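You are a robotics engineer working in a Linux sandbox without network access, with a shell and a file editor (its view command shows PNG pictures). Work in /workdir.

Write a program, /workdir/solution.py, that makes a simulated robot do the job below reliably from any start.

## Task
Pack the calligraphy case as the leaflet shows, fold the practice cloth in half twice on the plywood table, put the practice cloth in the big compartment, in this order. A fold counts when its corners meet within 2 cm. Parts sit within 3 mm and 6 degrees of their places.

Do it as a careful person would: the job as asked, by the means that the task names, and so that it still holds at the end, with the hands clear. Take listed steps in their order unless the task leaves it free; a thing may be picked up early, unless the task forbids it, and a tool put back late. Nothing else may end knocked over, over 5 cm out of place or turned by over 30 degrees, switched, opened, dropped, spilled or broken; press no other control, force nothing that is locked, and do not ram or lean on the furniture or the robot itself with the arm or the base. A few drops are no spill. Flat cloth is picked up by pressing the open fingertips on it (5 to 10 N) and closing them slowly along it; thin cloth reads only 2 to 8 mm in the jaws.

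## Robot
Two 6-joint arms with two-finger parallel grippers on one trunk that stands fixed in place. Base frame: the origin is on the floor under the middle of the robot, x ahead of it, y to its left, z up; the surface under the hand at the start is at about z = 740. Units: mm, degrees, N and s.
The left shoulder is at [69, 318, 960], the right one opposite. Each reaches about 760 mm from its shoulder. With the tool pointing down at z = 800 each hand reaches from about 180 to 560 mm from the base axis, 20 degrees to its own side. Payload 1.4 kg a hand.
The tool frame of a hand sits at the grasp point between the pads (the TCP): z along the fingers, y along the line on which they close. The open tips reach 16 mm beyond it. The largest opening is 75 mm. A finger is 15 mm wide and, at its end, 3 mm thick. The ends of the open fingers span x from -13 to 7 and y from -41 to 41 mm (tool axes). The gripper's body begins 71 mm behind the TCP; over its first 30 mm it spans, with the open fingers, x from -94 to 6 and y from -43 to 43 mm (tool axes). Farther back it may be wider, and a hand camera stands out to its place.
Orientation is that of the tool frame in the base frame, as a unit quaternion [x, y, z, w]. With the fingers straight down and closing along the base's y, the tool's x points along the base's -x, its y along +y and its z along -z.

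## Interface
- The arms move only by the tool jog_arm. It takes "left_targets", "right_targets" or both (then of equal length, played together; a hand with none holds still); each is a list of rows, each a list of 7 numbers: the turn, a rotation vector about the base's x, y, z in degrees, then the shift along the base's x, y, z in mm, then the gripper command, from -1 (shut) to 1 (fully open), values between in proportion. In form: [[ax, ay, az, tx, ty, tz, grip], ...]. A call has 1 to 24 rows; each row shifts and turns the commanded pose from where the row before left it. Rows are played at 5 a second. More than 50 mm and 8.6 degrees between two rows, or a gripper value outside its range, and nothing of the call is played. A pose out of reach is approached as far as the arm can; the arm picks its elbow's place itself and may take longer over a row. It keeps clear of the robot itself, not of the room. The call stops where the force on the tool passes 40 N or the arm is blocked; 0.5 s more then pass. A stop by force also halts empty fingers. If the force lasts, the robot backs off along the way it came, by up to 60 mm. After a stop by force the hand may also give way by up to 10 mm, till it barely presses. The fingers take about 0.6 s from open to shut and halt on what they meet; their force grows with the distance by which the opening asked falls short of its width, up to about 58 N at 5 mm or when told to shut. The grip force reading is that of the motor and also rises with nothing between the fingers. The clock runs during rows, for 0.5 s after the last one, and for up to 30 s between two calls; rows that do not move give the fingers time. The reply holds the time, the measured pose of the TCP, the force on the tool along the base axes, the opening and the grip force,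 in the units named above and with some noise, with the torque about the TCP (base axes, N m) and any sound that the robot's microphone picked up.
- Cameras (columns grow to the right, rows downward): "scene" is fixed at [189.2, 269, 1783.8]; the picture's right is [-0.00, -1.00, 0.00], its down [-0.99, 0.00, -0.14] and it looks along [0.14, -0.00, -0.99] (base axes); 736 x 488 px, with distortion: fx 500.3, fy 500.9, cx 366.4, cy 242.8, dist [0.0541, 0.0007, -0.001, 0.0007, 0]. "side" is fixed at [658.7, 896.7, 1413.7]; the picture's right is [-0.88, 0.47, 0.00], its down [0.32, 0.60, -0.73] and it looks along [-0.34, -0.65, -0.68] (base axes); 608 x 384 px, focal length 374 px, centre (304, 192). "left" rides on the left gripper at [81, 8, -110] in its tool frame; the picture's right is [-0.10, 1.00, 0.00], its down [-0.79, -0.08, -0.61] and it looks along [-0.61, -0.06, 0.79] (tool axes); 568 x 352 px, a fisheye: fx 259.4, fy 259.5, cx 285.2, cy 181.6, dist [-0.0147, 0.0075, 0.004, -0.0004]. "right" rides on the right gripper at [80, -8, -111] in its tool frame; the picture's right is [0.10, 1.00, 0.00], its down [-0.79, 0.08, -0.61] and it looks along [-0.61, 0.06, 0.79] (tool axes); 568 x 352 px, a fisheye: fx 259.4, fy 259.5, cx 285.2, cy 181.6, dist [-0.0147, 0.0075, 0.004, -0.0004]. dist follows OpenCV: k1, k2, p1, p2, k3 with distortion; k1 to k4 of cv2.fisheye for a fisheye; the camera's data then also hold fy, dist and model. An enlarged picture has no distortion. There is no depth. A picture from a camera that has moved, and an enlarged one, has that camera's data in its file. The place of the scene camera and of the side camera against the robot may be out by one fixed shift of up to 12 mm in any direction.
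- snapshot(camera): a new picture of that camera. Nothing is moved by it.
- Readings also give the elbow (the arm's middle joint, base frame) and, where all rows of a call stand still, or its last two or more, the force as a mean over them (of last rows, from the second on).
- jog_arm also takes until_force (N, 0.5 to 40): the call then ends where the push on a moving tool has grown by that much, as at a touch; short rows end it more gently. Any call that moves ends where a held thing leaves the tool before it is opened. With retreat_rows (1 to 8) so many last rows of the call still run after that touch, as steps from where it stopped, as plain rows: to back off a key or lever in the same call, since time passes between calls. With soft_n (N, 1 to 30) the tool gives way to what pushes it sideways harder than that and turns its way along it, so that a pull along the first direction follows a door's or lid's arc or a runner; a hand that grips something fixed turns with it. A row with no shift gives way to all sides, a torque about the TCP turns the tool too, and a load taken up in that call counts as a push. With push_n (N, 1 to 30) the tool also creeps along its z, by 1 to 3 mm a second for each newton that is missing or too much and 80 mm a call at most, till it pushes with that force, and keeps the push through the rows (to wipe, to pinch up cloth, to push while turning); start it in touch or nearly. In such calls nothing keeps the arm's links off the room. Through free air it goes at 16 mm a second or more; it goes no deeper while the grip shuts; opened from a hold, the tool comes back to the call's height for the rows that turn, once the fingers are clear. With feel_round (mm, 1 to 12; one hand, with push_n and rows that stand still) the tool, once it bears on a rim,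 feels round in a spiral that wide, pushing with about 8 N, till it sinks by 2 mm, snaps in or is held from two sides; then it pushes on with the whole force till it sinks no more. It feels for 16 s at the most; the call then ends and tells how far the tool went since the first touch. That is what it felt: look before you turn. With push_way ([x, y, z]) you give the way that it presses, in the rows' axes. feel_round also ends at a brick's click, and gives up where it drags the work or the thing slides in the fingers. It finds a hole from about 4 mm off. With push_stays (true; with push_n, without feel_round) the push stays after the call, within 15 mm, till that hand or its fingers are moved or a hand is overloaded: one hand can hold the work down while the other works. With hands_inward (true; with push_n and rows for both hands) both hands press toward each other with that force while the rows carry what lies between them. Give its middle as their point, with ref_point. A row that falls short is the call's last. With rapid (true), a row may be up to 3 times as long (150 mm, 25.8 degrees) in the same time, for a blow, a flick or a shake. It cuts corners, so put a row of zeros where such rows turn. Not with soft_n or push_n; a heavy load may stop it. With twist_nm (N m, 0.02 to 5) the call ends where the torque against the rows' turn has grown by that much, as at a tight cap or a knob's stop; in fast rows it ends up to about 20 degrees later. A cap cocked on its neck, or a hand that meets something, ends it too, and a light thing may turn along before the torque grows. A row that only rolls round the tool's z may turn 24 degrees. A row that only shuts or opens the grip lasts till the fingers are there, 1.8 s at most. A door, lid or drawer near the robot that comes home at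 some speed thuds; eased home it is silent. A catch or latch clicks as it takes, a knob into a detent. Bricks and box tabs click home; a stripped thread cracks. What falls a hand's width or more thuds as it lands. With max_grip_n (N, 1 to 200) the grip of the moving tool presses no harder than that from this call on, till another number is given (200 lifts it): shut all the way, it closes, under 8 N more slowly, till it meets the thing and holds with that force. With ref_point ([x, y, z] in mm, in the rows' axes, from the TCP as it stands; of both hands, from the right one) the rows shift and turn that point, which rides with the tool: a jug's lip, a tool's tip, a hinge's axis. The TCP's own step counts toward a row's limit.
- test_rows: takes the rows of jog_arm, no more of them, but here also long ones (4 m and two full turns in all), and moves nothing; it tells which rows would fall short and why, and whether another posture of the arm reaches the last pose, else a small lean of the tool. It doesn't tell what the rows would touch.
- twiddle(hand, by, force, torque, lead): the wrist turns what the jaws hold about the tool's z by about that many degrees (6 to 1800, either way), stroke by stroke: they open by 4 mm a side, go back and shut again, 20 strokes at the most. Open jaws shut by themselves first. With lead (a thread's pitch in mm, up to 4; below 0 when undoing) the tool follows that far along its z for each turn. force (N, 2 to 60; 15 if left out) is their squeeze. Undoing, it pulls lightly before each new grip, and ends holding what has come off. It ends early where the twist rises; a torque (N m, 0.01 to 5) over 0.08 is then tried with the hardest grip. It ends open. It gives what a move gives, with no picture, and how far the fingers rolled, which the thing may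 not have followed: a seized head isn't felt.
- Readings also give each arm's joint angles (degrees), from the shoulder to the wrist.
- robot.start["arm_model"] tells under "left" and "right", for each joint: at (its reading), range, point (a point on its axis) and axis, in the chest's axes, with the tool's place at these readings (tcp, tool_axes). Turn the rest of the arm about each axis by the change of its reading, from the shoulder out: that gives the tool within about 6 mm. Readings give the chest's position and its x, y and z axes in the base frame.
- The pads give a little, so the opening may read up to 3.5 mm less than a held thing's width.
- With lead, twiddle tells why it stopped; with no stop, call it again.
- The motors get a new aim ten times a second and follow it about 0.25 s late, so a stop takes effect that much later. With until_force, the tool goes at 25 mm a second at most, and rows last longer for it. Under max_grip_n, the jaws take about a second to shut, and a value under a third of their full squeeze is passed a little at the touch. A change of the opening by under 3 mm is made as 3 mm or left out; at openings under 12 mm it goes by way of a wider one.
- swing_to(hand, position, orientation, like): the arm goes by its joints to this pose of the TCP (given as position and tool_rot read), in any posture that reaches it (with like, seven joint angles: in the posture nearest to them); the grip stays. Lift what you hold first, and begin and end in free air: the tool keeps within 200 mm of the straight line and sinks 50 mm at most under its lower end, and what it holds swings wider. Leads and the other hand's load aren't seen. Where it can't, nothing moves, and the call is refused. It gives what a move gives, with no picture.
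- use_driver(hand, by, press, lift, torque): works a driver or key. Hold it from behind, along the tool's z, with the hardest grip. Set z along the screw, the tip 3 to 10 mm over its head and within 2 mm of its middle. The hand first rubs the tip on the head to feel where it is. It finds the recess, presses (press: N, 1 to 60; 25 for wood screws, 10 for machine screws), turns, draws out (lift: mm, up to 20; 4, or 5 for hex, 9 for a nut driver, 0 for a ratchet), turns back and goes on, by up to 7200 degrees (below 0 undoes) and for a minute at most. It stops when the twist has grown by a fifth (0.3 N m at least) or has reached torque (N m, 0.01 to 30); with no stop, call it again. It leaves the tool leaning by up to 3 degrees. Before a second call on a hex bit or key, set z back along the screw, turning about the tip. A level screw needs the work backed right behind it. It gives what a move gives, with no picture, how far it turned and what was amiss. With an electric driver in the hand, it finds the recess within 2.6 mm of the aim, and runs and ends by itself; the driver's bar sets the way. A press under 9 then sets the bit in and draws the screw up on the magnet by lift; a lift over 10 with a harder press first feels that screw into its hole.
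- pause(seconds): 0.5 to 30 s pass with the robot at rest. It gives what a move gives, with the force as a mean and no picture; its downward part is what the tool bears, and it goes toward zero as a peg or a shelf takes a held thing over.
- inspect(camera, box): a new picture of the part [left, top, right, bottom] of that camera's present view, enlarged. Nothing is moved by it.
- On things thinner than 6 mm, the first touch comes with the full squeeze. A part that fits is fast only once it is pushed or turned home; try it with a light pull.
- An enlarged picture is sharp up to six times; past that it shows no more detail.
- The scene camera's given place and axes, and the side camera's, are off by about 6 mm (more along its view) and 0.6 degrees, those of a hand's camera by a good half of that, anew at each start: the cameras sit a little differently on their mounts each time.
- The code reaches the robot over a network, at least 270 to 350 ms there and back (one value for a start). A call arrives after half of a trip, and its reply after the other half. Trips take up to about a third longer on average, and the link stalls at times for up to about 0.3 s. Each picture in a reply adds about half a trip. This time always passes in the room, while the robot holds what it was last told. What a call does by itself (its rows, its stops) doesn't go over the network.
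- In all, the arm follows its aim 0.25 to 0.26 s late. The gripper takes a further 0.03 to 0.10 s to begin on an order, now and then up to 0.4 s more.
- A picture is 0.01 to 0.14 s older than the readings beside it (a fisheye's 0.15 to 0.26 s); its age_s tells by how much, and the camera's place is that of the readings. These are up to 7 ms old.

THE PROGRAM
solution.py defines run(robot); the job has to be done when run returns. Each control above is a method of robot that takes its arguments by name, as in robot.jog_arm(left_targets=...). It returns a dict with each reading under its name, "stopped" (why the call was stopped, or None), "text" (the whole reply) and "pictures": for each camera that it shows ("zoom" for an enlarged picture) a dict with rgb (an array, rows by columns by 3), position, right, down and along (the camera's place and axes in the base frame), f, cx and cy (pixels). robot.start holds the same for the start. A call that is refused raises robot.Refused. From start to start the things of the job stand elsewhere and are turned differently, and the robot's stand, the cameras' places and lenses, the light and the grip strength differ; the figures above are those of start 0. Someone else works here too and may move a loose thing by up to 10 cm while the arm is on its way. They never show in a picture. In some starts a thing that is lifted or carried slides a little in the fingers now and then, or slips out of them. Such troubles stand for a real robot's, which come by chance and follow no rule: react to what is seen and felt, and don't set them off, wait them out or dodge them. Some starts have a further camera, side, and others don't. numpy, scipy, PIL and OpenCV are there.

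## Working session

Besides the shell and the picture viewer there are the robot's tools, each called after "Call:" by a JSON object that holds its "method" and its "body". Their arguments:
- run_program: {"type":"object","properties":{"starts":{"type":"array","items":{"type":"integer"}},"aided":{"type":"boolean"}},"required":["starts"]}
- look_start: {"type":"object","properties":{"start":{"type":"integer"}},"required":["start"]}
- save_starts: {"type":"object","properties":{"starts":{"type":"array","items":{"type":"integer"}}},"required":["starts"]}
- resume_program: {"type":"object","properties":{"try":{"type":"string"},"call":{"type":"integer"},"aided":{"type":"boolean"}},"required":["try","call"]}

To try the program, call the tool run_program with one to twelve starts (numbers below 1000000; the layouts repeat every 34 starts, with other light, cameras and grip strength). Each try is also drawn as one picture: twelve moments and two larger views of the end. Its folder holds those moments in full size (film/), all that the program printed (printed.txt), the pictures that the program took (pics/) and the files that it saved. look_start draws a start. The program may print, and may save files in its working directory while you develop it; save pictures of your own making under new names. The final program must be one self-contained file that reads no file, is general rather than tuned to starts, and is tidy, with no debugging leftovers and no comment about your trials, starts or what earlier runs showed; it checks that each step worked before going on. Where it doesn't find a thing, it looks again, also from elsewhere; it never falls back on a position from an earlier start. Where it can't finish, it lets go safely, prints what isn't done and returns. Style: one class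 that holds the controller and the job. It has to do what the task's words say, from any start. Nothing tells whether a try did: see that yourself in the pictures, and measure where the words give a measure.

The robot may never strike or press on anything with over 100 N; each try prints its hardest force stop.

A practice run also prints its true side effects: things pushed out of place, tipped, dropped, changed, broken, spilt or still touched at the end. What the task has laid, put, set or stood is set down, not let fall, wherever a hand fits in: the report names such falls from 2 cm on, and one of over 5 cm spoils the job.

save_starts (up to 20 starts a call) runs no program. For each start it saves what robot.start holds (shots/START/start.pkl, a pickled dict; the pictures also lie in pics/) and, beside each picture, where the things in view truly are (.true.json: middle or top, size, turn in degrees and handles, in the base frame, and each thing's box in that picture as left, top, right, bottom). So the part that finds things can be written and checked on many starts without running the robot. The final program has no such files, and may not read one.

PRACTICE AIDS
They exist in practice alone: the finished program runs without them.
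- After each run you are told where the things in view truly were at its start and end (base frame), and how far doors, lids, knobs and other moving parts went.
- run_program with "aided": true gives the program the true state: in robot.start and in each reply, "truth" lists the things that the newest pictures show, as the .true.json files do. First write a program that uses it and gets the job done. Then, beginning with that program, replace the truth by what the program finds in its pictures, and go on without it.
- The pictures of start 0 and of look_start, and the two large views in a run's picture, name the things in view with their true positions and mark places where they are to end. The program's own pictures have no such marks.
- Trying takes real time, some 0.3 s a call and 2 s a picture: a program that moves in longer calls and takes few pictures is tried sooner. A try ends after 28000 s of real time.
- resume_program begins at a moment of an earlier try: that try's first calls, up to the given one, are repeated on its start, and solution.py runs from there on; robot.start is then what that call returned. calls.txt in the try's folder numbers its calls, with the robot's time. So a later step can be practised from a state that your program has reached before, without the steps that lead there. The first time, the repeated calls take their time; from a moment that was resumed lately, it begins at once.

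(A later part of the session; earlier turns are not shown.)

```bash
cd /workdir; cat dev/lab19.py; cat dev/lab18.py; cat dev/lab17.py; cat dev/cl.py
```

```text
from lab18 import *
class L19(L18):
    def first(j,span,xs,gap):
        j.tag='f1'; c=j.find_cloth(origin(j.case.pose)+(16,359,0)); hold=crease_between(*c.corners.mean(0))@shift((0,-6,0)); cx,cy=origin(j.case.pose)[:2]; j.only={'left':90}
        j.plan=plan=j.plan_carry(hold,span,[carrying(hold,shift((xs,cy+364,741)),176-gap/2,(0,40))]); j.only={}; j.E=flat(plan.frames[-1]); log('## gap',gap,about(plan))
        j.pinch1(plan,gap); j.hang(plan); H=j.corners(); t=c_(apply(j.tool('left'),16*UP)[2]-H[:,2]); j.lay(plan); log('##   hang',t,'laid',j.diff()); j.span=span
    def field(j): return np.maximum(j.obstacles(),widened(height_field([j.trunk]),12))
    def solo(j,hand,frames,spins=(90,-90),last0=None):
        field=j.field(); best=Record(cost=np.inf)
        for spin in spins:
            p=Record(cost=0,poses=[],angles=[],spin=spin); last=last0
            for F in frames:
                o=j.postures(hand,F,spin,field,last,0)
                if not len(o.costs): p.cost=np.inf; break
                k=o.costs.argmin(); last=o.angles[k]; p.poses.append(o.poses[k]); p.angles.append(last); p.cost+=o.costs[k]
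            if p.cost<best.cost: best=p
        if not np.isfinite(best.cost): raise RuntimeError('no solo')
        return best
    def flip_plan(j,hand,roll,more,back):
        s=SIDE[hand]; F=[j.E@shift((-back*(th/180)**2,-s*more*(th/180)**2,9))@turn(Y,-roll)@turn(Z,-s*th)@shift((0,s*(j.span/2-10*np.sin(np.radians(th))),0)) for th in (10,30,50,70,90,110,130,150,170,180)]
        return j.solo(hand,F,(90*s,),(0,0))
    def flip(j,hand,roll,more,back):
        other='left' if hand=='right' else 'right'
        j.tag='f2'; j.off(other); j.park(other,30); j.shot('f1done',origin(j.E)+(70,0,0),460)
        P=j.flip_plan(hand,roll,more,back).poses; j.move({hand:P[:-1]},12); j.move({hand:P[-1]},5); j.off(hand)
        for h in SIDE: j.park(h,50)
        j.shot('flipped',origin(j.E)+(70,-40*SIDE[hand],0),400); log('##   flipped',hand,j.diff())
    def find_roll(j,hand,near):
        pts=cloth_outline(j.scene_view(near,600),near,j.table,[j.leaflet,*j.bodies()]); c=cloth_shape(pts,0); F=c.frame@turn(Z,-90*SIDE[hand]); Q=apply(inverse(F),np.c_[pts,0*pts[:,0]+741])
        near=[Q[np.abs(Q[:,1]-y)<10,0].min() for y in (-40,40)]; log('##   size',c_(c.size),c_(near))
        return F@crease_between(np.array([near[0],-40,0]),np.array([near[1],40,0]))
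    def roll_plan(j,hand,S,end,mode,roll=50,gap=32,depth=10,sweep=60,over=0):
        hold=S@shift((depth,0,-.5))@turn(Y,-roll)@shift((gap/2,0,0)); start=shift((origin(hold)-origin(S))*(1,1,0))@S
        if mode=='hang':
            way=list(carrying(start,end,122,(roll,46),7,sweep,over)); way[0]=lift(20)@hold
        else:
            R=turn(Y,-roll); far=origin(inverse(end)@start)[0]
            way=[lift(15)@hold,start@shift((-15,0,mode))@R,*[end@shift((x,0,mode))@R for x in np.linspace(far-50,70,4)],end@shift((20,0,mode*.6))@R,end@shift((5,0,16))@R,end@lift(7)@R]
        p=j.solo(hand,[hold,*way]); p.S=S; p.gap=gap; p.mode=mode; p.end=end; return p
    def carry1(j,hand,p,tag):
        j.tag=tag; T=p.poses[0]; back=lambda d,u:shift(-d*p.S[:3,0]+u*UP)@T
        log('##',tag,hand,p.mode,f'c{p.cost:.0f} sp{p.spin}',c_(p.angles[0]),c_(p.angles[-1]))
        j.travel(hand,j.raised(hand,back(60,0),70),p.gap); j.look(hand)
        j.move({hand:[back(40,25),back(32,10),back(28,4)]},10,learn=True); j.move({hand:back(24,0)},4); j.shot(tag+'before',cam=hand)
        j.move({hand:T},14); j.shot(tag+'open',cam=hand); j.set_gap(hand,0,4); j.shot(tag+'shut',cam=hand)
        j.move({hand:[lift(2)@j.tool(hand),p.poses[1]]},8); g=j.arms[hand].gap
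        if p.mode=='hang':
            j.move({hand:p.poses[2:-6]},18); j.robot.pause(seconds=1.5); H=j.corners(); log('##   hang',c_(apply(j.tool(hand),16*UP)[2]-H[:,2]),j.diff(H)); j.shot(tag+'mid',origin(p.poses[-7]),500); j.move({hand:p.poses[-6:]},8)
        else:
            j.move({hand:p.poses[2:5]},10); j.shot(tag+'mid',origin(p.poses[4]),500); log('##   mid',j.diff()); j.move({hand:p.poses[5:]},10)
        j.off(hand); j.park(hand,50); j.shot(tag+'done',origin(p.end@shift((60,0,0))),340); log('##   gap',g,'free',j.diff())
    def stow_end(j,hand): return j.case.pose@shift((0,95+57*SIDE[hand],5))@turn(Z,-90*SIDE[hand])
from lab17 import *
class L18(L17):
    gap1=50; force=10
    def pinch1(self, plan, gap):
        crease, poses = plan.frames[0], {hand: path[0] for hand, path in plan.paths.items()}
        for hand, T in self.apart(poses, 80).items():
            self.travel(hand, T, gap); self.look(hand)
        self.move({hand: [self.raised(hand, T, 40), lift(25) @ T, lift(8) @ T] for hand, T in poses.items()},10, learn=True)
        for attempt in range(4):
            self.move(poses, 4)
            self.send({hand: self.pressing(hand, 4) for hand in SIDE})
            steps = {}
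            for hand in SIDE:
                view = self.hand_view(hand); frame = self.tip_frame(hand, crease); b,e=M.edge_offsets(view,frame)
                steps[hand] = frame[:3, :2] @ (M.print_offset(view, frame, (0,79)).offset,0)
            off = [np.abs(step @ crease[:3, :2]) / (2, 3) for step in steps.values()]
            if np.max(off) <= 1 or attempt == 3: break
            self.move({hand: lift(10) @ self.tool(hand) for hand in SIDE}, 6)
            poses = {hand: shift(steps[hand]) @ T for hand, T in poses.items()}
            self.move({hand: [lift(14) @ T, lift(8) @ T] for hand, T in poses.items()}, 6)
        log('##   aim',' '.join(said().split()[-4:]))
        self.rub(0)
        self.move({hand: [lift(2) @ self.tool(hand), lift(25) @ poses[hand]] for hand in SIDE}, 8)
    def pressing(j,hand,count,force=None): return Job.pressing(j,hand,count,force or j.force)
    def first(j,span,xs,gap):
        j.tag='f1'; c=j.find_cloth(origin(j.case.pose)+(16,359,0)); hold=crease_between(*c.corners.mean(0)); cx,cy=origin(j.case.pose)[:2]; j.only={'left':90}
        j.plan=plan=j.plan_carry(hold,span,[carrying(hold,shift((xs,cy+364,741)),176-gap/2,(0,40))]); j.only={}; j.E=flat(plan.frames[-1]); log('## gap',gap,'force',j.force)
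        j.pinch1(plan,gap); j.hang(plan); H=j.corners(); t=c_(apply(j.tool('left'),16*UP)[2]-H[:,2]); j.lay(plan); log('##   hang',t,'laid',j.diff()); j.span=span
    def plan_flip(j,E,span,roll,first):
        field=np.maximum(j.obstacles(),widened(height_field([j.trunk]),12)); P=[]; last=first
        for th in (10,30,50,70,90,110,130,150,170,180):
            r=span/2-10*np.sin(np.radians(th)); F=E@shift((0,-j.more*(th/180)**2,9))@turn(Y,-roll)@turn(Z,-th)@shift((0,r,0))
            o=j.postures('left',F,90,field,last,0); k=o.costs.argmin(); last=o.angles[k]; P.append(o.poses[k])
        return P
    more=17
    def edge_plan(j,S,end,gap,out,sweep,over=0,span=108,roll=8):
        hold=S@shift((-out,0,-1))@turn(Y,-roll)@shift((gap/2,0,0)); start=shift((origin(hold)-origin(S))*(1,1,0))@S
        way=carrying(start,end,176-gap+out,(roll,40),7,sweep,over); way[0]=lift(25)@hold
        plan=j.plan_carry(hold,span,[way]); plan.gap=gap; plan.kind='edge'; return plan
    def scoop_plan(j,S,end,sweep,over=0,span=108,roll=32):
        hold=S@shift((-8,0,-1))@turn(Y,-roll)@shift((29,0,0)); start=shift((origin(hold)-origin(S)+(18,0,0))*(1,1,0))@S
        way=carrying(start,end,156,(roll,46),7,sweep,over); way[0]=shift((18,0,25))@hold
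        plan=j.plan_carry(hold,span,[way]); plan.gap=58; plan.kind='scoop'; return plan
    def grab(j,plan):
        poses = {hand: path[0] for hand, path in plan.paths.items()}
        for hand, T in j.apart(poses, 90).items(): j.travel(hand, T, plan.gap); j.look(hand)
        j.move({hand: [j.raised(hand,T,35),lift(18)@T,lift(8)@T] for hand, T in poses.items()},10, learn=True); j.move(poses,4)
        if plan.kind=='edge':
            j.send({hand: j.pressing(hand, 4) for hand in SIDE}); j.shots2('open'); Job.rub(j,0)
        else:
            j.shots2('open'); j.move({h:shift((18,0,-1.5))@T for h,T in poses.items()},3); j.set_gaps(0,8)
        j.shots2('shut'); j.move({hand: [lift(2) @ j.tool(hand), plan.paths[hand][1]] for hand in SIDE}, 8)
    def carry2(j,plan,tag):
        j.tag=tag; j.E=flat(plan.frames[-1]); log('##',tag,plan.kind,plan.gap,about(plan)); j.grab(plan); g=j.gaps(); j.hang(plan); H=j.corners(); t=c_(apply(j.tool('left'),16*UP)[2]-H[:,2]); d=j.diff(H)
        j.lay(plan); j.let_go()
        j.cloth=c=j.find_cloth(origin(j.E@shift((60,0,0))),heading(j.E[:3,0])); j.shot(tag+'done',origin(c.frame),340)
        log('##  ',g,'hang',t,d); log('##   free',j.diff(),'size',c_(c.size))
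    def find_spine(j,near):
        pts=cloth_outline(j.scene_view(near,600),near,j.table,[j.leaflet,*j.bodies()]); c=cloth_shape(pts,0); F=shift(origin(c.frame)); Q=apply(inverse(F),np.c_[pts,0*pts[:,0]+741])
        near=[Q[np.abs(Q[:,1]-y)<10,0].min() for y in (-50,50)]
        return F@crease_between(np.array([near[0],-50,0]),np.array([near[1],50,0]))
    def variant(j,v,S,end,sweep,over=0):
        if v==2: return j.scoop_plan(S,end,sweep,over)
        gap,out={0:(50,6),1:(66,6),3:(75,-2),4:(40,6)}[v]
        return j.edge_plan(S,end@shift((20,0,0)),gap,out,sweep,over)
    def second(j,v):
        cx,cy=origin(j.case.pose)[:2]; S=j.find_spine(origin(j.E)+(70,-70,0))
        j.carry2(j.variant(v,S,shift((360,cy+330,741)),90),'f2')
    def stow(j,v):
        j.carry2(j.variant(v,j.find_spine(origin(j.cloth.frame)),j.case.pose@shift((-75,95,5)),60,12),'s')
from cl import *
def flat(T,more=0): return shift(origin(T)*(1,1,0)+741*UP)@turn(Z,heading(T[:3,0])+more)
class L17(CL):
    only={}
    def postures(j,hand,end,spin,field,last,outward):
        r=Job.postures(j,hand,end,spin,field,last,outward)
        if j.only.get(hand,spin)!=spin: r.costs=r.costs+np.inf
        return r
    def rub(j,gap):
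        Job.rub(j,gap); a=said()
        for h in SIDE:
            v=j.hand_view(h); M.print_offset(v,j.tip_frame(h,j.plan.frames[0]),(79,158),np.arange(10,40,1.))
        log('##   row',said(),j.gaps())
    def plan1(j,c,span,xs):
        hold=crease_between(*c.corners.mean(0)); cx,cy=origin(j.case.pose)[:2]; j.only={'left':90}
        plan=j.plan_carry(hold,span,[carrying(hold,shift((xs,cy+364,741)),151,(0,40))]); j.only={}; return plan
    def plan_flip(j,E,span,roll,first):
        field=np.maximum(j.obstacles(),widened(height_field([j.trunk]),12)); P=[]; A=[]; last=first
        for th in (10,30,50,70,90,110,130,150,170,180):
            r=span/2-10*np.sin(np.radians(th)); F=E@lift(9)@turn(Y,-roll)@turn(Z,-th)@shift((0,r,0))
            if th>150: F=E@lift(9)@turn(Y,-roll)@turn(Z,-th)@shift((0,r,0))
            o=j.postures('left',F,90,field,last,0); k=o.costs.argmin(); last=o.angles[k]; P.append(o.poses[k]); A.append(last)
        log('##   flip',c_(A)); return P
    def first(j,span,xs):
        j.tag='f1'; c=j.find_cloth(origin(j.case.pose)+(16,359,0)); j.plan=plan=j.plan1(c,span,xs); j.E=flat(plan.frames[-1]); log('##',about(plan))
        j.pinch(plan,(0,79)); j.hang(plan); H=j.corners(); t=c_(apply(j.tool('left'),16*UP)[2]-H[:,2]); j.lay(plan); log('##   hang',t,'laid',j.diff()); j.span=span
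    def off(j,hand):
        j.move({hand:lift(5)@j.tool(hand)},6); j.set_gap(hand,20,3); back=lift(6)@j.tool(hand)@lift(-28); j.move({hand:[back,j.raised(hand,back,70)]},12)
    def flip(j,roll):
        j.tag='f2'; j.off('right'); j.park('right',20); j.shot('f1done',origin(j.E)+(70,0,0),460)
        P=j.plan_flip(j.E,j.span,roll,(0,0)); j.move({'left':P[:5]},12); j.shot('flipmid',origin(j.E)+(70,0,0),460); j.move({'left':P[5:-1]},12); j.move({'left':P[-1]},5); j.shot('flipend',cam='left'); j.off('left')
        for h in SIDE: j.park(h,50)
        j.shot('flipped',origin(j.E)+(70,-40,0),400); log('##   flipped',j.diff())
    def spine(j,S,end,span,sweep,over=0,roll=32):
        hold=S@shift((-5,0,2))@turn(Y,-roll)@shift((29,0,0)); start=shift((origin(hold)-origin(S))*(1,1,0))@S
        way=carrying(start,end,156,(roll,46),7,sweep,over); way[0]=lift(25)@hold
        return j.plan_carry(hold,span,[way])
    def carry2(j,plan,tag):
        j.E=flat(plan.frames[-1]); log('##',tag,about(plan)); j.scoop(plan); g=j.gaps(); j.shots2('scoop'); j.hang(plan); H=j.corners(); t=c_(apply(j.tool('left'),16*UP)[2]-H[:,2]); d=j.diff(H)
        j.lay(plan); j.let_go()
        j.cloth=c=j.find_cloth(origin(j.E@shift((70,0,0))),heading(j.E[:3,0])); j.shot(tag+'done',origin(c.frame),340)
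        log('##  ',g,'hang',t,d); log('##   free',j.diff(),'size',c_(c.size))
    def spine_frame(j,c): return c.frame@shift((-c.size[0]/2,0,0))
    def second(j,xs,span=108,roll=32):
        cx,cy=origin(j.case.pose)[:2]; E=j.E
        pts=cloth_outline(j.scene_view(origin(E),700),origin(E),j.table,[j.leaflet,*j.bodies()]); Q=apply(inverse(E),np.c_[pts,0*pts[:,0]+741])
        near=[Q[np.abs(Q[:,1]-y)<10,0].min() for y in (-120,-20)]; S=E@crease_between(np.array([near[0],-120,0]),np.array([near[1],-20,0]))@shift((0,2,0)); log('##   spine',c_(near))
        j.carry2(j.spine(S,shift((xs,cy+330,741)),span,90,roll=roll),'f2')
    def stow(j,span=108,roll=32):
        j.tag='s'; j.carry2(j.spine(j.spine_frame(j.cloth),j.case.pose@shift((-75,95,5)),span,60,12,roll),'s')
"""cloth lab harness"""
from trace_ import *
import re
def start_number(): return int(re.search(r'start(\d+)',os.getcwd()).group(1))
def c_(a): return str(np.round(a).astype(int).tolist()).replace(' ','')
def angles(plan,k):
    out=[]
    for h in SIDE:
        G=plan.frames[k]@plan.grips[h][k]; R=turn(Z,-heading(plan.frames[k][:3,0]))@G; z=R[:3,2]
        out+=[np.degrees(np.arcsin(-z[1]*SIDE[h])),np.degrees(np.arctan2(z[0],-z[2]))]
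    return c_(out)
def about(plan): E=plan.frames[-1]; return f'c{plan.cost:.0f} end{c_(origin(E)[:2])}/{heading(E[:3,0]):.0f} sp{c_([-np.sign(plan.grips[h][0][1,0]) for h in SIDE])} {angles(plan,0)}{angles(plan,-5)}{angles(plan,-1)}'
class CL(Job):
    shots=0; tag='f1'; E=np.eye(4)
    def setup(s):
        for hand in SIDE: s.swing(hand, forward(hand, PARKED * [SIDE[hand], 1, 1, 1, 1, 1]))
        s.find_furniture(); T=s.robot.start['truth']; c=s.true('calligraphy case',T)
        s.tw=s.case.pose@inverse(shift([*c['centre'][:2],740])) if c else s.case.pose@inverse(shift([*(np.array(s.true('big compartment')['top'][:2])-(0,95)),740]))
        for h in ('right','left'): s.calibrate(h); s.park(h,20)
        from world import world
        for p,q in zip(s.parts,world(T,s.tw).parts): p.pose=q.pose
    def true(s,name,t=None):
        x=[x for x in (t or STATE.truth) if x['name']==name]; return x[0] if x else None
    def corners(s):
        s.robot.snapshot(camera='scene'); return apply(s.tw,s.true('practice cloth')['own_corners'])
    def diff(s,C=None):
        C=s.corners() if C is None else C
        Q=apply(inverse(shift(origin(s.E))@turn(Z,heading(s.E[:3,0]))),C)[:,:2]
        return c_([Q[0]-Q[3],Q[1]-Q[2]]) if s.tag=='f1' else c_(Q[[0,2,1]]-Q[3])+f' spread {norm(C[:,None]-C).max():.0f}'
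    def shot(s,tag,centre=None,width=480,cam='scene'):
        p=s.scene_view(centre,width).picture if cam=='scene' else s.robot.snapshot(camera=cam)['pictures'][cam]
        cv2.imwrite(f'x{s.shots:02d}_{tag}.png',p['rgb'][:,:,::-1]); s.shots+=1
    def shots2(s,tag):
        for h in SIDE: s.shot(s.tag+tag+'_'+h,cam=h)
    def hand_view(s,hand):
        v=Job.hand_view(s,hand); STATE.view=v; return v
    def gaps(s): return [s.arms[h].gap for h in SIDE]
def keepview(tag):
    j=STATE.job; cv2.imwrite(f'x{j.shots:02d}_{j.tag}{tag}.png',STATE.view.picture['rgb'][:,:,::-1]); j.shots+=1
def po(r,view,frame,lines,*a): STATE.meas.append(f'x{r.offset:.1f}'+(f'g{r.gather:.0f}' if a else '')+f'({r.score:.2f})'); keepview('row' if a else 'aim')
after(M,'print_offset',po); STATE.meas=[]
after(M,'edge_offsets',lambda r,view,frame:STATE.meas.append(f'e{r[0]:.1f}/{r[1]-BORDER:.1f}'))
def said():
    m=' '.join(STATE.meas); STATE.meas=[]; return m
def guard(robot,work,cls=CL):
    j=cls(Recorder(robot)); STATE.job=j
    try: work(j)
    except Exception as e: log(traceback.format_exc()); print('FAILED',repr(e)[:100])
```

```bash
cd /workdir; cat src/70_cloth.py src/38_cloth_model.py
```

```text
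    # ----------------------------------------------------------------------------------- the cloth

    def postures(self, hand, end, spin, field, last, outward):
        """The best tool poses for a hand at its end of a crease, with their costs and angles.

        Where it takes hold it does not roll, and it may have to lean outward along the crease.
        """
        tilt, roll = grid(np.arange(-45, 46, 5), [0] if last is None else np.arange(-60, 61, 5))
        T = end @ turn(Y, roll) @ fingertips(spin, tilt)
        margin = np.minimum(self.reach_margin(hand, T), self.reach_margin(hand, lift(12) @ T))
        cost = (tilt / 20) ** 2 + (roll / 12) ** 2 + np.maximum(0, 9 - margin)
        if last is not None:
            cost += ((tilt - last[0]) / 12) ** 2 + ((roll - last[1]) / 20) ** 2
        elif outward:
            cost += ((-SIDE[hand] * np.sign(spin) * tilt - outward) / 5) ** 2
        best = np.flatnonzero(margin > 2.5)
        best = best[cost[best].argsort()[:80]]
        points, keep_off = hand_points(0, 58 if last is None else 26)
        room = (headroom(field, apply(T[best], points)) - keep_off)[:, points[:, 2] < -12].min(1, initial=99)
        cost, best = (cost[best] + np.maximum(0, 6 - room))[room > 0], best[room > 0]
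        return Record(poses=T[best], costs=cost, angles=np.c_[tilt, roll][best])

    def duet(self, frames, span, field, outward):
        """The cheapest way for the hands, span apart, to hold a crease through its frames."""
        best = Record(cost=np.inf)
        for spins in zip(*grid((90, -90), (90, -90))):
            plan, last = Record(cost=0, frames=frames, grips={hand: [] for hand in SIDE}), [None, None]
            for number, frame in enumerate(frames):
                left, right = both = [
                    self.postures(hand, frame @ shift((0, SIDE[hand] * span / 2, 0)), spin, field, angles, outward)
                    for hand, spin, angles in zip(SIDE, spins, last)]
                room = clearance(left.poses, right.poses)
                costs = np.where(room > 8, left.costs[:, None] + right.costs + np.maximum(0, 35 - room) / 2, np.inf)
                plan.cost += costs.min(initial=np.inf) * (3 if number in (0, len(frames) - 1) else 1)
                if plan.cost >= best.cost:
                    break
                chosen = np.unravel_index(costs.argmin(), costs.shape)
                last = [options.angles[k] for options, k in zip(both, chosen)]
                for hand, options, k in zip(SIDE, both, chosen):
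                    plan.grips[hand].append(inverse(frame) @ options.poses[k])
            best = min(best, plan, key=lambda plan: plan.cost)
        return best

    def plan_carry(self, hold, span, ways, outward=0):
        """Of several ways to carry a crease from where it is taken, the one that suits the arms."""
        field = np.maximum(self.obstacles(), widened(height_field([self.trunk]), 12))
        rough = [self.duet([hold, way[-7], way[-1]], span, field, outward).cost for way in ways]
        plans = [self.duet(np.array([hold, *ways[k]]), span, field, outward) for k in np.argsort(rough)[:3]]
        plan = min(plans, key=lambda plan: plan.cost)
        if not np.isfinite(plan.cost):
            raise RuntimeError('the arms cannot both reach the cloth')
        plan.paths = {hand: plan.frames @ np.array(plan.grips[hand]) for hand in SIDE}
        return plan

    def lies_free(self, end, length, width):
        """Whether cloth that trails from a crease frame would lie on bare table."""
        points = apply(end, np.c_[(*grid(np.linspace(-22, length, 16), np.linspace(-width, width, 20) / 2),
                                   np.full(320, 3.0))])
        table = np.float32(self.table)
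        return (headroom(self.obstacles(), points).min() > 0
                and all(cv2.pointPolygonTest(table, tuple(point[:2]), False) > 0 for point in points))

    def find_cloth(self, near, yaw=0):
        """Measure the cloth from above, with the arms out of the way."""
        for hand in SIDE:
            self.park(hand, 50)
        inside = near[1] < apply(self.case.pose, (0, 188, 0))[1]
        blanked = [self.leaflet, *self.bodies(self.case if inside else None)]
        return cloth_shape(cloth_outline(self.scene_view(near, 700), near, self.table, blanked), yaw)

    def apart(self, poses, height):
        """The hands' poses that much higher, and as much farther from each other."""
        away = unit((origin(poses['left'] - poses['right'])) * (1, 1, 0))
        return {hand: self.raised(hand, shift(SIDE[hand] * height / 2 * away) @ T, height)
                for hand, T in poses.items()}

    def pressing(self, hand, count, force=10):
        """Commands, one a row, that bring a hand at rest to press down with its fingertips."""
        arm = self.arms[hand]
        lever, lead = levers(hand, arm.q, 16 * UP), backward(hand, arm.command) - arm.q
        wanted = (np.where(lever > 0, *LEADS) * np.minimum(np.abs(lever) / 60, 1)
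                  - np.degrees(force * lever / 1000 / STIFFNESS))
        rows = np.arange(count)
        leads = lead + np.outer(np.minimum((rows + 1) / 3, 1), wanted - lead)
        return lift(0.3 * (rows % 2)) @ forward(hand, arm.q + leads)

    def rub(self, gap):
        """Bring the fingers of both hands slowly to a gap while their tips press down."""
        for _ in range(4):
            gaps = {hand: arm.gap for hand, arm in self.arms.items()}
            done = np.r_[0, 0, np.linspace(0, 1, 2 + int(max(abs(now - gap) for now in gaps.values()) / 6)), 1]
            if self.send({hand: self.pressing(hand, len(done)) for hand in SIDE},
                         {hand: np.clip((now + (gap - now) * done) / 37.5 - 1, -1, 1) for hand, now in gaps.items()}):
                return

    def set_gaps(self, gap, rows):
        """Open or shut both hands over so many rows, with the arms at rest."""
        for _ in range(3):
            if self.send({hand: np.repeat(arm.command[None], rows + 1, 0) for hand, arm in self.arms.items()},
                         {hand: np.interp(np.arange(rows + 1), (-1, rows - 1), (arm.grip, gap / 37.5 - 1))
                          for hand, arm in self.arms.items()}):
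                return

    def tip_frame(self, hand, crease):
        """A frame under a hand's fingertips, with its y along a crease toward the other hand."""
        tool = self.tool(hand)
        tip = apply(tool, 16 * UP) - 5.6 * abs(tool[2, 0]) * UP
        return shift(tip - origin(crease)) @ crease @ turn(Z, 90 + 90 * SIDE[hand])

    def pinch(self, plan, lines, inset=None):
        """Pinch up the cloth along its middle, which lies at these distances from its red lines.

        inset tells from a hand's picture how much farther into the cloth its fingertips should go.
        """
        crease, poses = plan.frames[0], {hand: path[0] for hand, path in plan.paths.items()}
        for hand, T in self.apart(poses, 80).items():
            self.travel(hand, T, 50)
            self.look(hand)
        self.move({hand: [self.raised(hand, T, 40), lift(25) @ T, lift(8) @ T] for hand, T in poses.items()},
                  10, learn=True)
        for attempt in range(4):
            self.move(poses, 4)
            self.send({hand: self.pressing(hand, 4) for hand in SIDE})
            steps = {}
            for hand in SIDE:
                view = self.hand_view(hand)
                frame = self.tip_frame(hand, crease)
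                steps[hand] = frame[:3, :2] @ (print_offset(view, frame, lines).offset,
                                               inset(hand, view, frame) if inset else 0)
            off = [np.abs(step @ crease[:3, :2]) / (3, 1.5) for step in steps.values()]
            if np.max(off) <= 1 or attempt == 3:
                break
            self.move({hand: lift(10) @ self.tool(hand) for hand in SIDE}, 6)
            poses = {hand: shift(steps[hand]) @ T for hand, T in poses.items()}
            self.move({hand: [lift(14) @ T, lift(8) @ T] for hand, T in poses.items()}, 6)
        self.rub(0)
        for hand in SIDE:
            along = origin(inverse(crease) @ self.tool(hand) @ lift(16) - plan.grips[hand][0] @ lift(16))[Y]
            plan.paths[hand] = plan.frames @ shift((0, along, 0)) @ np.array(plan.grips[hand])
        self.move({hand: [lift(2) @ self.tool(hand), lift(25) @ poses[hand]] for hand in SIDE}, 8)

    def scoop(self, plan):
        """Take a thick crease from the side, one finger under it and one over it."""
        poses = {hand: path[0] for hand, path in plan.paths.items()}
        for hand, T in self.apart(poses, 90).items():
            self.travel(hand, T, 58)
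            self.look(hand)
        self.move({hand: [lift(15) @ T @ lift(-40), T @ lift(-25), T @ lift(-8)] for hand, T in poses.items()},
                  10, learn=True)
        self.move(poses, 4)
        self.set_gaps(0, 8)
        self.move({hand: [lift(2) @ self.tool(hand), plan.paths[hand][1]] for hand in SIDE}, 8)

    def hang(self, plan):
        self.move({hand: path[2:-6] for hand, path in plan.paths.items()}, 18)
        self.note(self.robot.pause(seconds=1.5))

    def lay(self, plan):
        self.move({hand: path[-6:] for hand, path in plan.paths.items()}, 8)

    def let_go(self):
        """Open the fingers and draw them back from the cloth."""
        self.move({hand: lift(5) @ self.tool(hand) for hand in SIDE}, 6)
        self.set_gaps(20, 3)
        back = {hand: lift(6) @ self.tool(hand) @ lift(-28) for hand in SIDE}
        clear = self.apart(back, 70)
        self.move({hand: [back[hand], clear[hand]] for hand in SIDE}, 12)

    def plan_first_fold(self, cloth, span=220):
        """The fold is to lie near the case and about along it, where both hands can reach across it."""
        hold = crease_between(*cloth.corners.mean(0))
        x, y = origin(self.case.pose)[:2]
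        ends = [shift((x + ahead, y + 200 + 137 * np.cos(np.radians(yaw)) + 22, TABLE + 1)) @ turn(Z, yaw)
                for yaw in (-66, -74, -82) for ahead in range(-30, 61, 15)]
        ends = [end for end in ends if self.lies_free(end @ turn(Z, 180), 175, 274)]
        field = self.obstacles()
        ends = [end for end in ends if np.isfinite(
            self.duet([end @ shift((-66, 0, 0)) @ turn(Z, 90)], 156, field, 25).cost)]
        return self.plan_carry(hold, span, [carrying(hold, end, 151, (0, -30)) for end in ends])

    def plan_second_fold(self, cloth, sweep=90):
        spine, edge = cloth.corners.mean(1)
        across = unit(edge - spine)
        hold = crease_between(spine + 5 * across, edge - 4 * across)
        x, y = origin(self.case.pose)[:2]
        ends = [shift((x + ahead, y + aside, TABLE + 1)) @ turn(Z, yaw)
                for yaw in (0, -15, -30) for ahead in (-130, -90, -50, -10, 30) for aside in (290, 325)]
        ways = [carrying(hold, end, 118, (0, 46), 8, sweep) for end in ends if self.lies_free(end, 145, 185)]
        return self.plan_carry(hold, norm(edge - spine) - 9, ways, 25)

    def plan_stowing(self, cloth):
        crease = cloth.frame @ shift((-cloth.size[0] / 2, 0, 0))
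        hold = crease @ shift((-5, 0, 2)) @ turn(Y, -32) @ shift((29, 0, 0))
        start = shift((origin(hold) - origin(crease)) * (1, 1, 0)) @ crease
        way = carrying(start, self.case.pose @ shift((-40, 89, 5)), cloth.size[0] - 18, (32, 46), 6, 40, 22)
        way[0] = lift(25) @ hold
        return self.plan_carry(hold, 124, [way])
# ------------------------------------------------------------------------------------------- cloth

CLOTH = np.array([343.0, 274.0])
BORDER = 13.7


def fingertips(yaw, tilt):
    """The tool pose that has the lower edge of the fingertips at the origin."""
    T = hand_pose(np.zeros(3), yaw, tilt)
    return lift(5.6 * np.abs(T[..., 2, 0])) @ T @ lift(-16)


def clearance(left, right):
    """The room between the arms for each pair of tool poses, with balls standing for the links."""
    balls = []
    for hand, T in zip(SIDE, (left, right)):
        top, elbow, bend, wrist = map(origin, chain(hand, backward(hand, T))[1:5])
        arm = np.stack([top, (top + elbow) / 2, elbow, (elbow + bend) / 2, bend, wrist], -2)
        tool = apply(T, [(0, 0, 0), (-22, 0, -38), (-58, 0, -90), (-25, 0, -90), (81, 0, -110)])
        balls.append(np.concatenate([arm, tool], -2))
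    radii = np.array([70, 70, 84, 66, 80, 76, 20, 34, 50, 50, 44])
    return (norm(balls[0][:, None, :, None] - balls[1][:, None]) - radii[:, None] - radii).min((2, 3))


def carrying(start, end, flap, rolls, height=5.0, sweep=90.0, over=0.0):
    """Frames of a crease that is lifted at one place and dragged down flat at another.

    The crease runs along a frame's y. The hands roll from the first of the rolls to the last, so
    that they point along the flaps, which trail along the last frame's x or against it. The flaps
    touch down in a level sweep, because a flap that is lowered onto its edge curls under for good.
    """
    out = np.array([flap + sweep, flap + sweep, flap + 20, flap / 2 + 20, 42, 25, 0]) * np.sign(rolls[1])
    up = np.array([flap + 22 + over, flap + 5 + over, flap - 18 + over, flap / 2, 24, height + 3, height])
    down, top = end @ shift(np.c_[out, 0 * out, up]), lift(flap + 36 + over) @ start
    spin, way = heading((inverse(start) @ end)[:3, X]), origin(down[0] - top)
    steps = np.linspace(0, 1, 2 + int(max(abs(spin) / 15, norm(way) / 70)))
    across = shift(np.outer(steps, way)) @ top @ turn(Z, spin * steps)
    frames = np.array([lift(25) @ start, lift(flap / 2) @ start, *across, *down[1:]])
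    return frames @ turn(Y, -np.interp(np.r_[0, 0, steps, np.ones(6)], (0, 1), rolls))


def cloth_outline(view, centre, table, blanked):
    """The points round the largest patch of the cloth's colour near a place."""
    low = centre[:2] - 280
    tint = tints(plan_view(view, low, low + 560, TABLE + 4, 1.0)) - view.white
    red, blue, bright = np.moveaxis(cv2.GaussianBlur(tint, (3, 3), 0), -1, 0)
    mask = np.uint8((red < 0.3) & (np.abs(blue - 0.07) < 0.17) & (bright > -1))
    mask *= cover(np.zeros_like(mask), table - low, 1)
    for body in blanked:
        cover(mask, shadow(view, apply(body.pose, body.shape.points), TABLE + 4) - low, 0)
    for operation in (cv2.MORPH_CLOSE, cv2.MORPH_OPEN):
        mask = cv2.morphologyEx(mask, operation, np.ones((7, 7)))
    outlines, _ = cv2.findContours(mask, cv2.RETR_EXTERNAL, cv2.CHAIN_APPROX_NONE)
    return np.float32(low + max(outlines, key=cv2.contourArea, default=np.zeros((1, 1, 2)))[:, 0, ::-1])


def cloth_shape(points, yaw):
    """The rectangle round an outline, turned about by yaw, and the outline's corners.

    The corners are indexed by their side along the rectangle's x, then y, the lower first.
    """
    middle, _, angle = cv2.minAreaRect(points)
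    frame = shift((*middle, TABLE + 1)) @ turn(Z, yaw + (angle - yaw + 45) % 90 - 45)
    points = np.c_[points, np.full(len(points), TABLE + 1)]
    flat = apply(inverse(frame), points)[:, :2]
    corners = points[[[(flat @ (x, y)).argmax() for y in (-1, 1)] for x in (-1, 1)]]
    return Record(frame=frame, size=np.ptp(flat, axis=0), corners=corners,
                  area=cv2.contourArea(np.float32(flat)))


def crease_between(right, left):
    return shift((right + left) / 2) @ turn(Z, heading(left - right) - 90)


def cloth_tints(view, frame, xs, ys):
    """The tints on a grid in a frame's plane; NaN where the camera does not see it."""
    points = apply(frame, np.stack(np.broadcast_arrays(xs[:, None], ys, 0.0), -1))
    uv = project(view, points)
    seen = in_picture(view, uv)
    for body in riders(view):
        seen &= ~hidden(body, origin(eye_pose(view)), points.reshape(-1, 3)).reshape(seen.shape)
    return np.where(seen[..., None], tints(sample(view.picture['rgb'], uv)) - view.white, np.nan)


def mean_seen(values, axis):
    return np.nansum(values, axis) / np.where(np.isnan(values).all(axis), np.nan, np.isfinite(values).sum(axis))


def red_lines(profile):
    """How much redder than its surroundings each place is, in a profile with steps of 0.5 mm."""
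    seen, red = np.isfinite(profile) * 1.0, np.nan_to_num(profile)
    near, wide = (gaussian_filter1d(red, s) / (gaussian_filter1d(seen, s) + 1e-6) for s in (2.5, 10))
    return (near - wide) * (gaussian_filter1d(seen, 4) > 0.9)


def print_offset(view, frame, lines, gathers=(0,)):
    """Where along a frame's x the middle of the cloth is, by the red lines at these distances from it.

    The frame's y points into the cloth. A pinch has drawn the lines in by one of the gathers.
    """
    xs = np.arange(-200, 200, 0.5)
    red = red_lines(mean_seen(cloth_tints(view, frame, xs, np.arange(8, 40, 2.0))[..., 0], 1))
    offset, gather = grid(np.arange(-26, 26, 0.5), gathers)
    score = sum(np.interp(offset + side * (line - gather), xs, red) / (1 + line / 80)
                for line in lines for side in (1, -1))
    return Record(offset=offset[score.argmax()], gather=gather[score.argmax()], score=score.max())


def edge_offsets(view, frame):
    """Where along a frame's y, which points into the cloth, it begins and its red border runs."""
    xs, ys = np.arange(-18, 19, 2.0), np.arange(-30, 50, 0.5)
    blue = mean_seen(cloth_tints(view, frame @ lift(-2), xs, ys)[..., 1], 0)
    red = red_lines(mean_seen(cloth_tints(view, frame, xs, ys)[..., 0], 0))
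    beginning = ys[np.cumsum(np.nan_to_num(blue + 0.2)).argmin()]
    return beginning, ys[np.where(ys > beginning + 6, red, -1).argmax()]


def both_layers(hand, view, frame):
    """Where along a frame's y a pinch takes both layers of a folded cloth.

    For the right hand that is just inside the fold, for the left one at the upper layer's edge.
    """
    beginning, border = edge_offsets(view, frame)
    if hand == 'right':
        return beginning + 6.5
    edge = border - BORDER
    return edge - np.clip(edge - beginning - 8, -2, 2)
```

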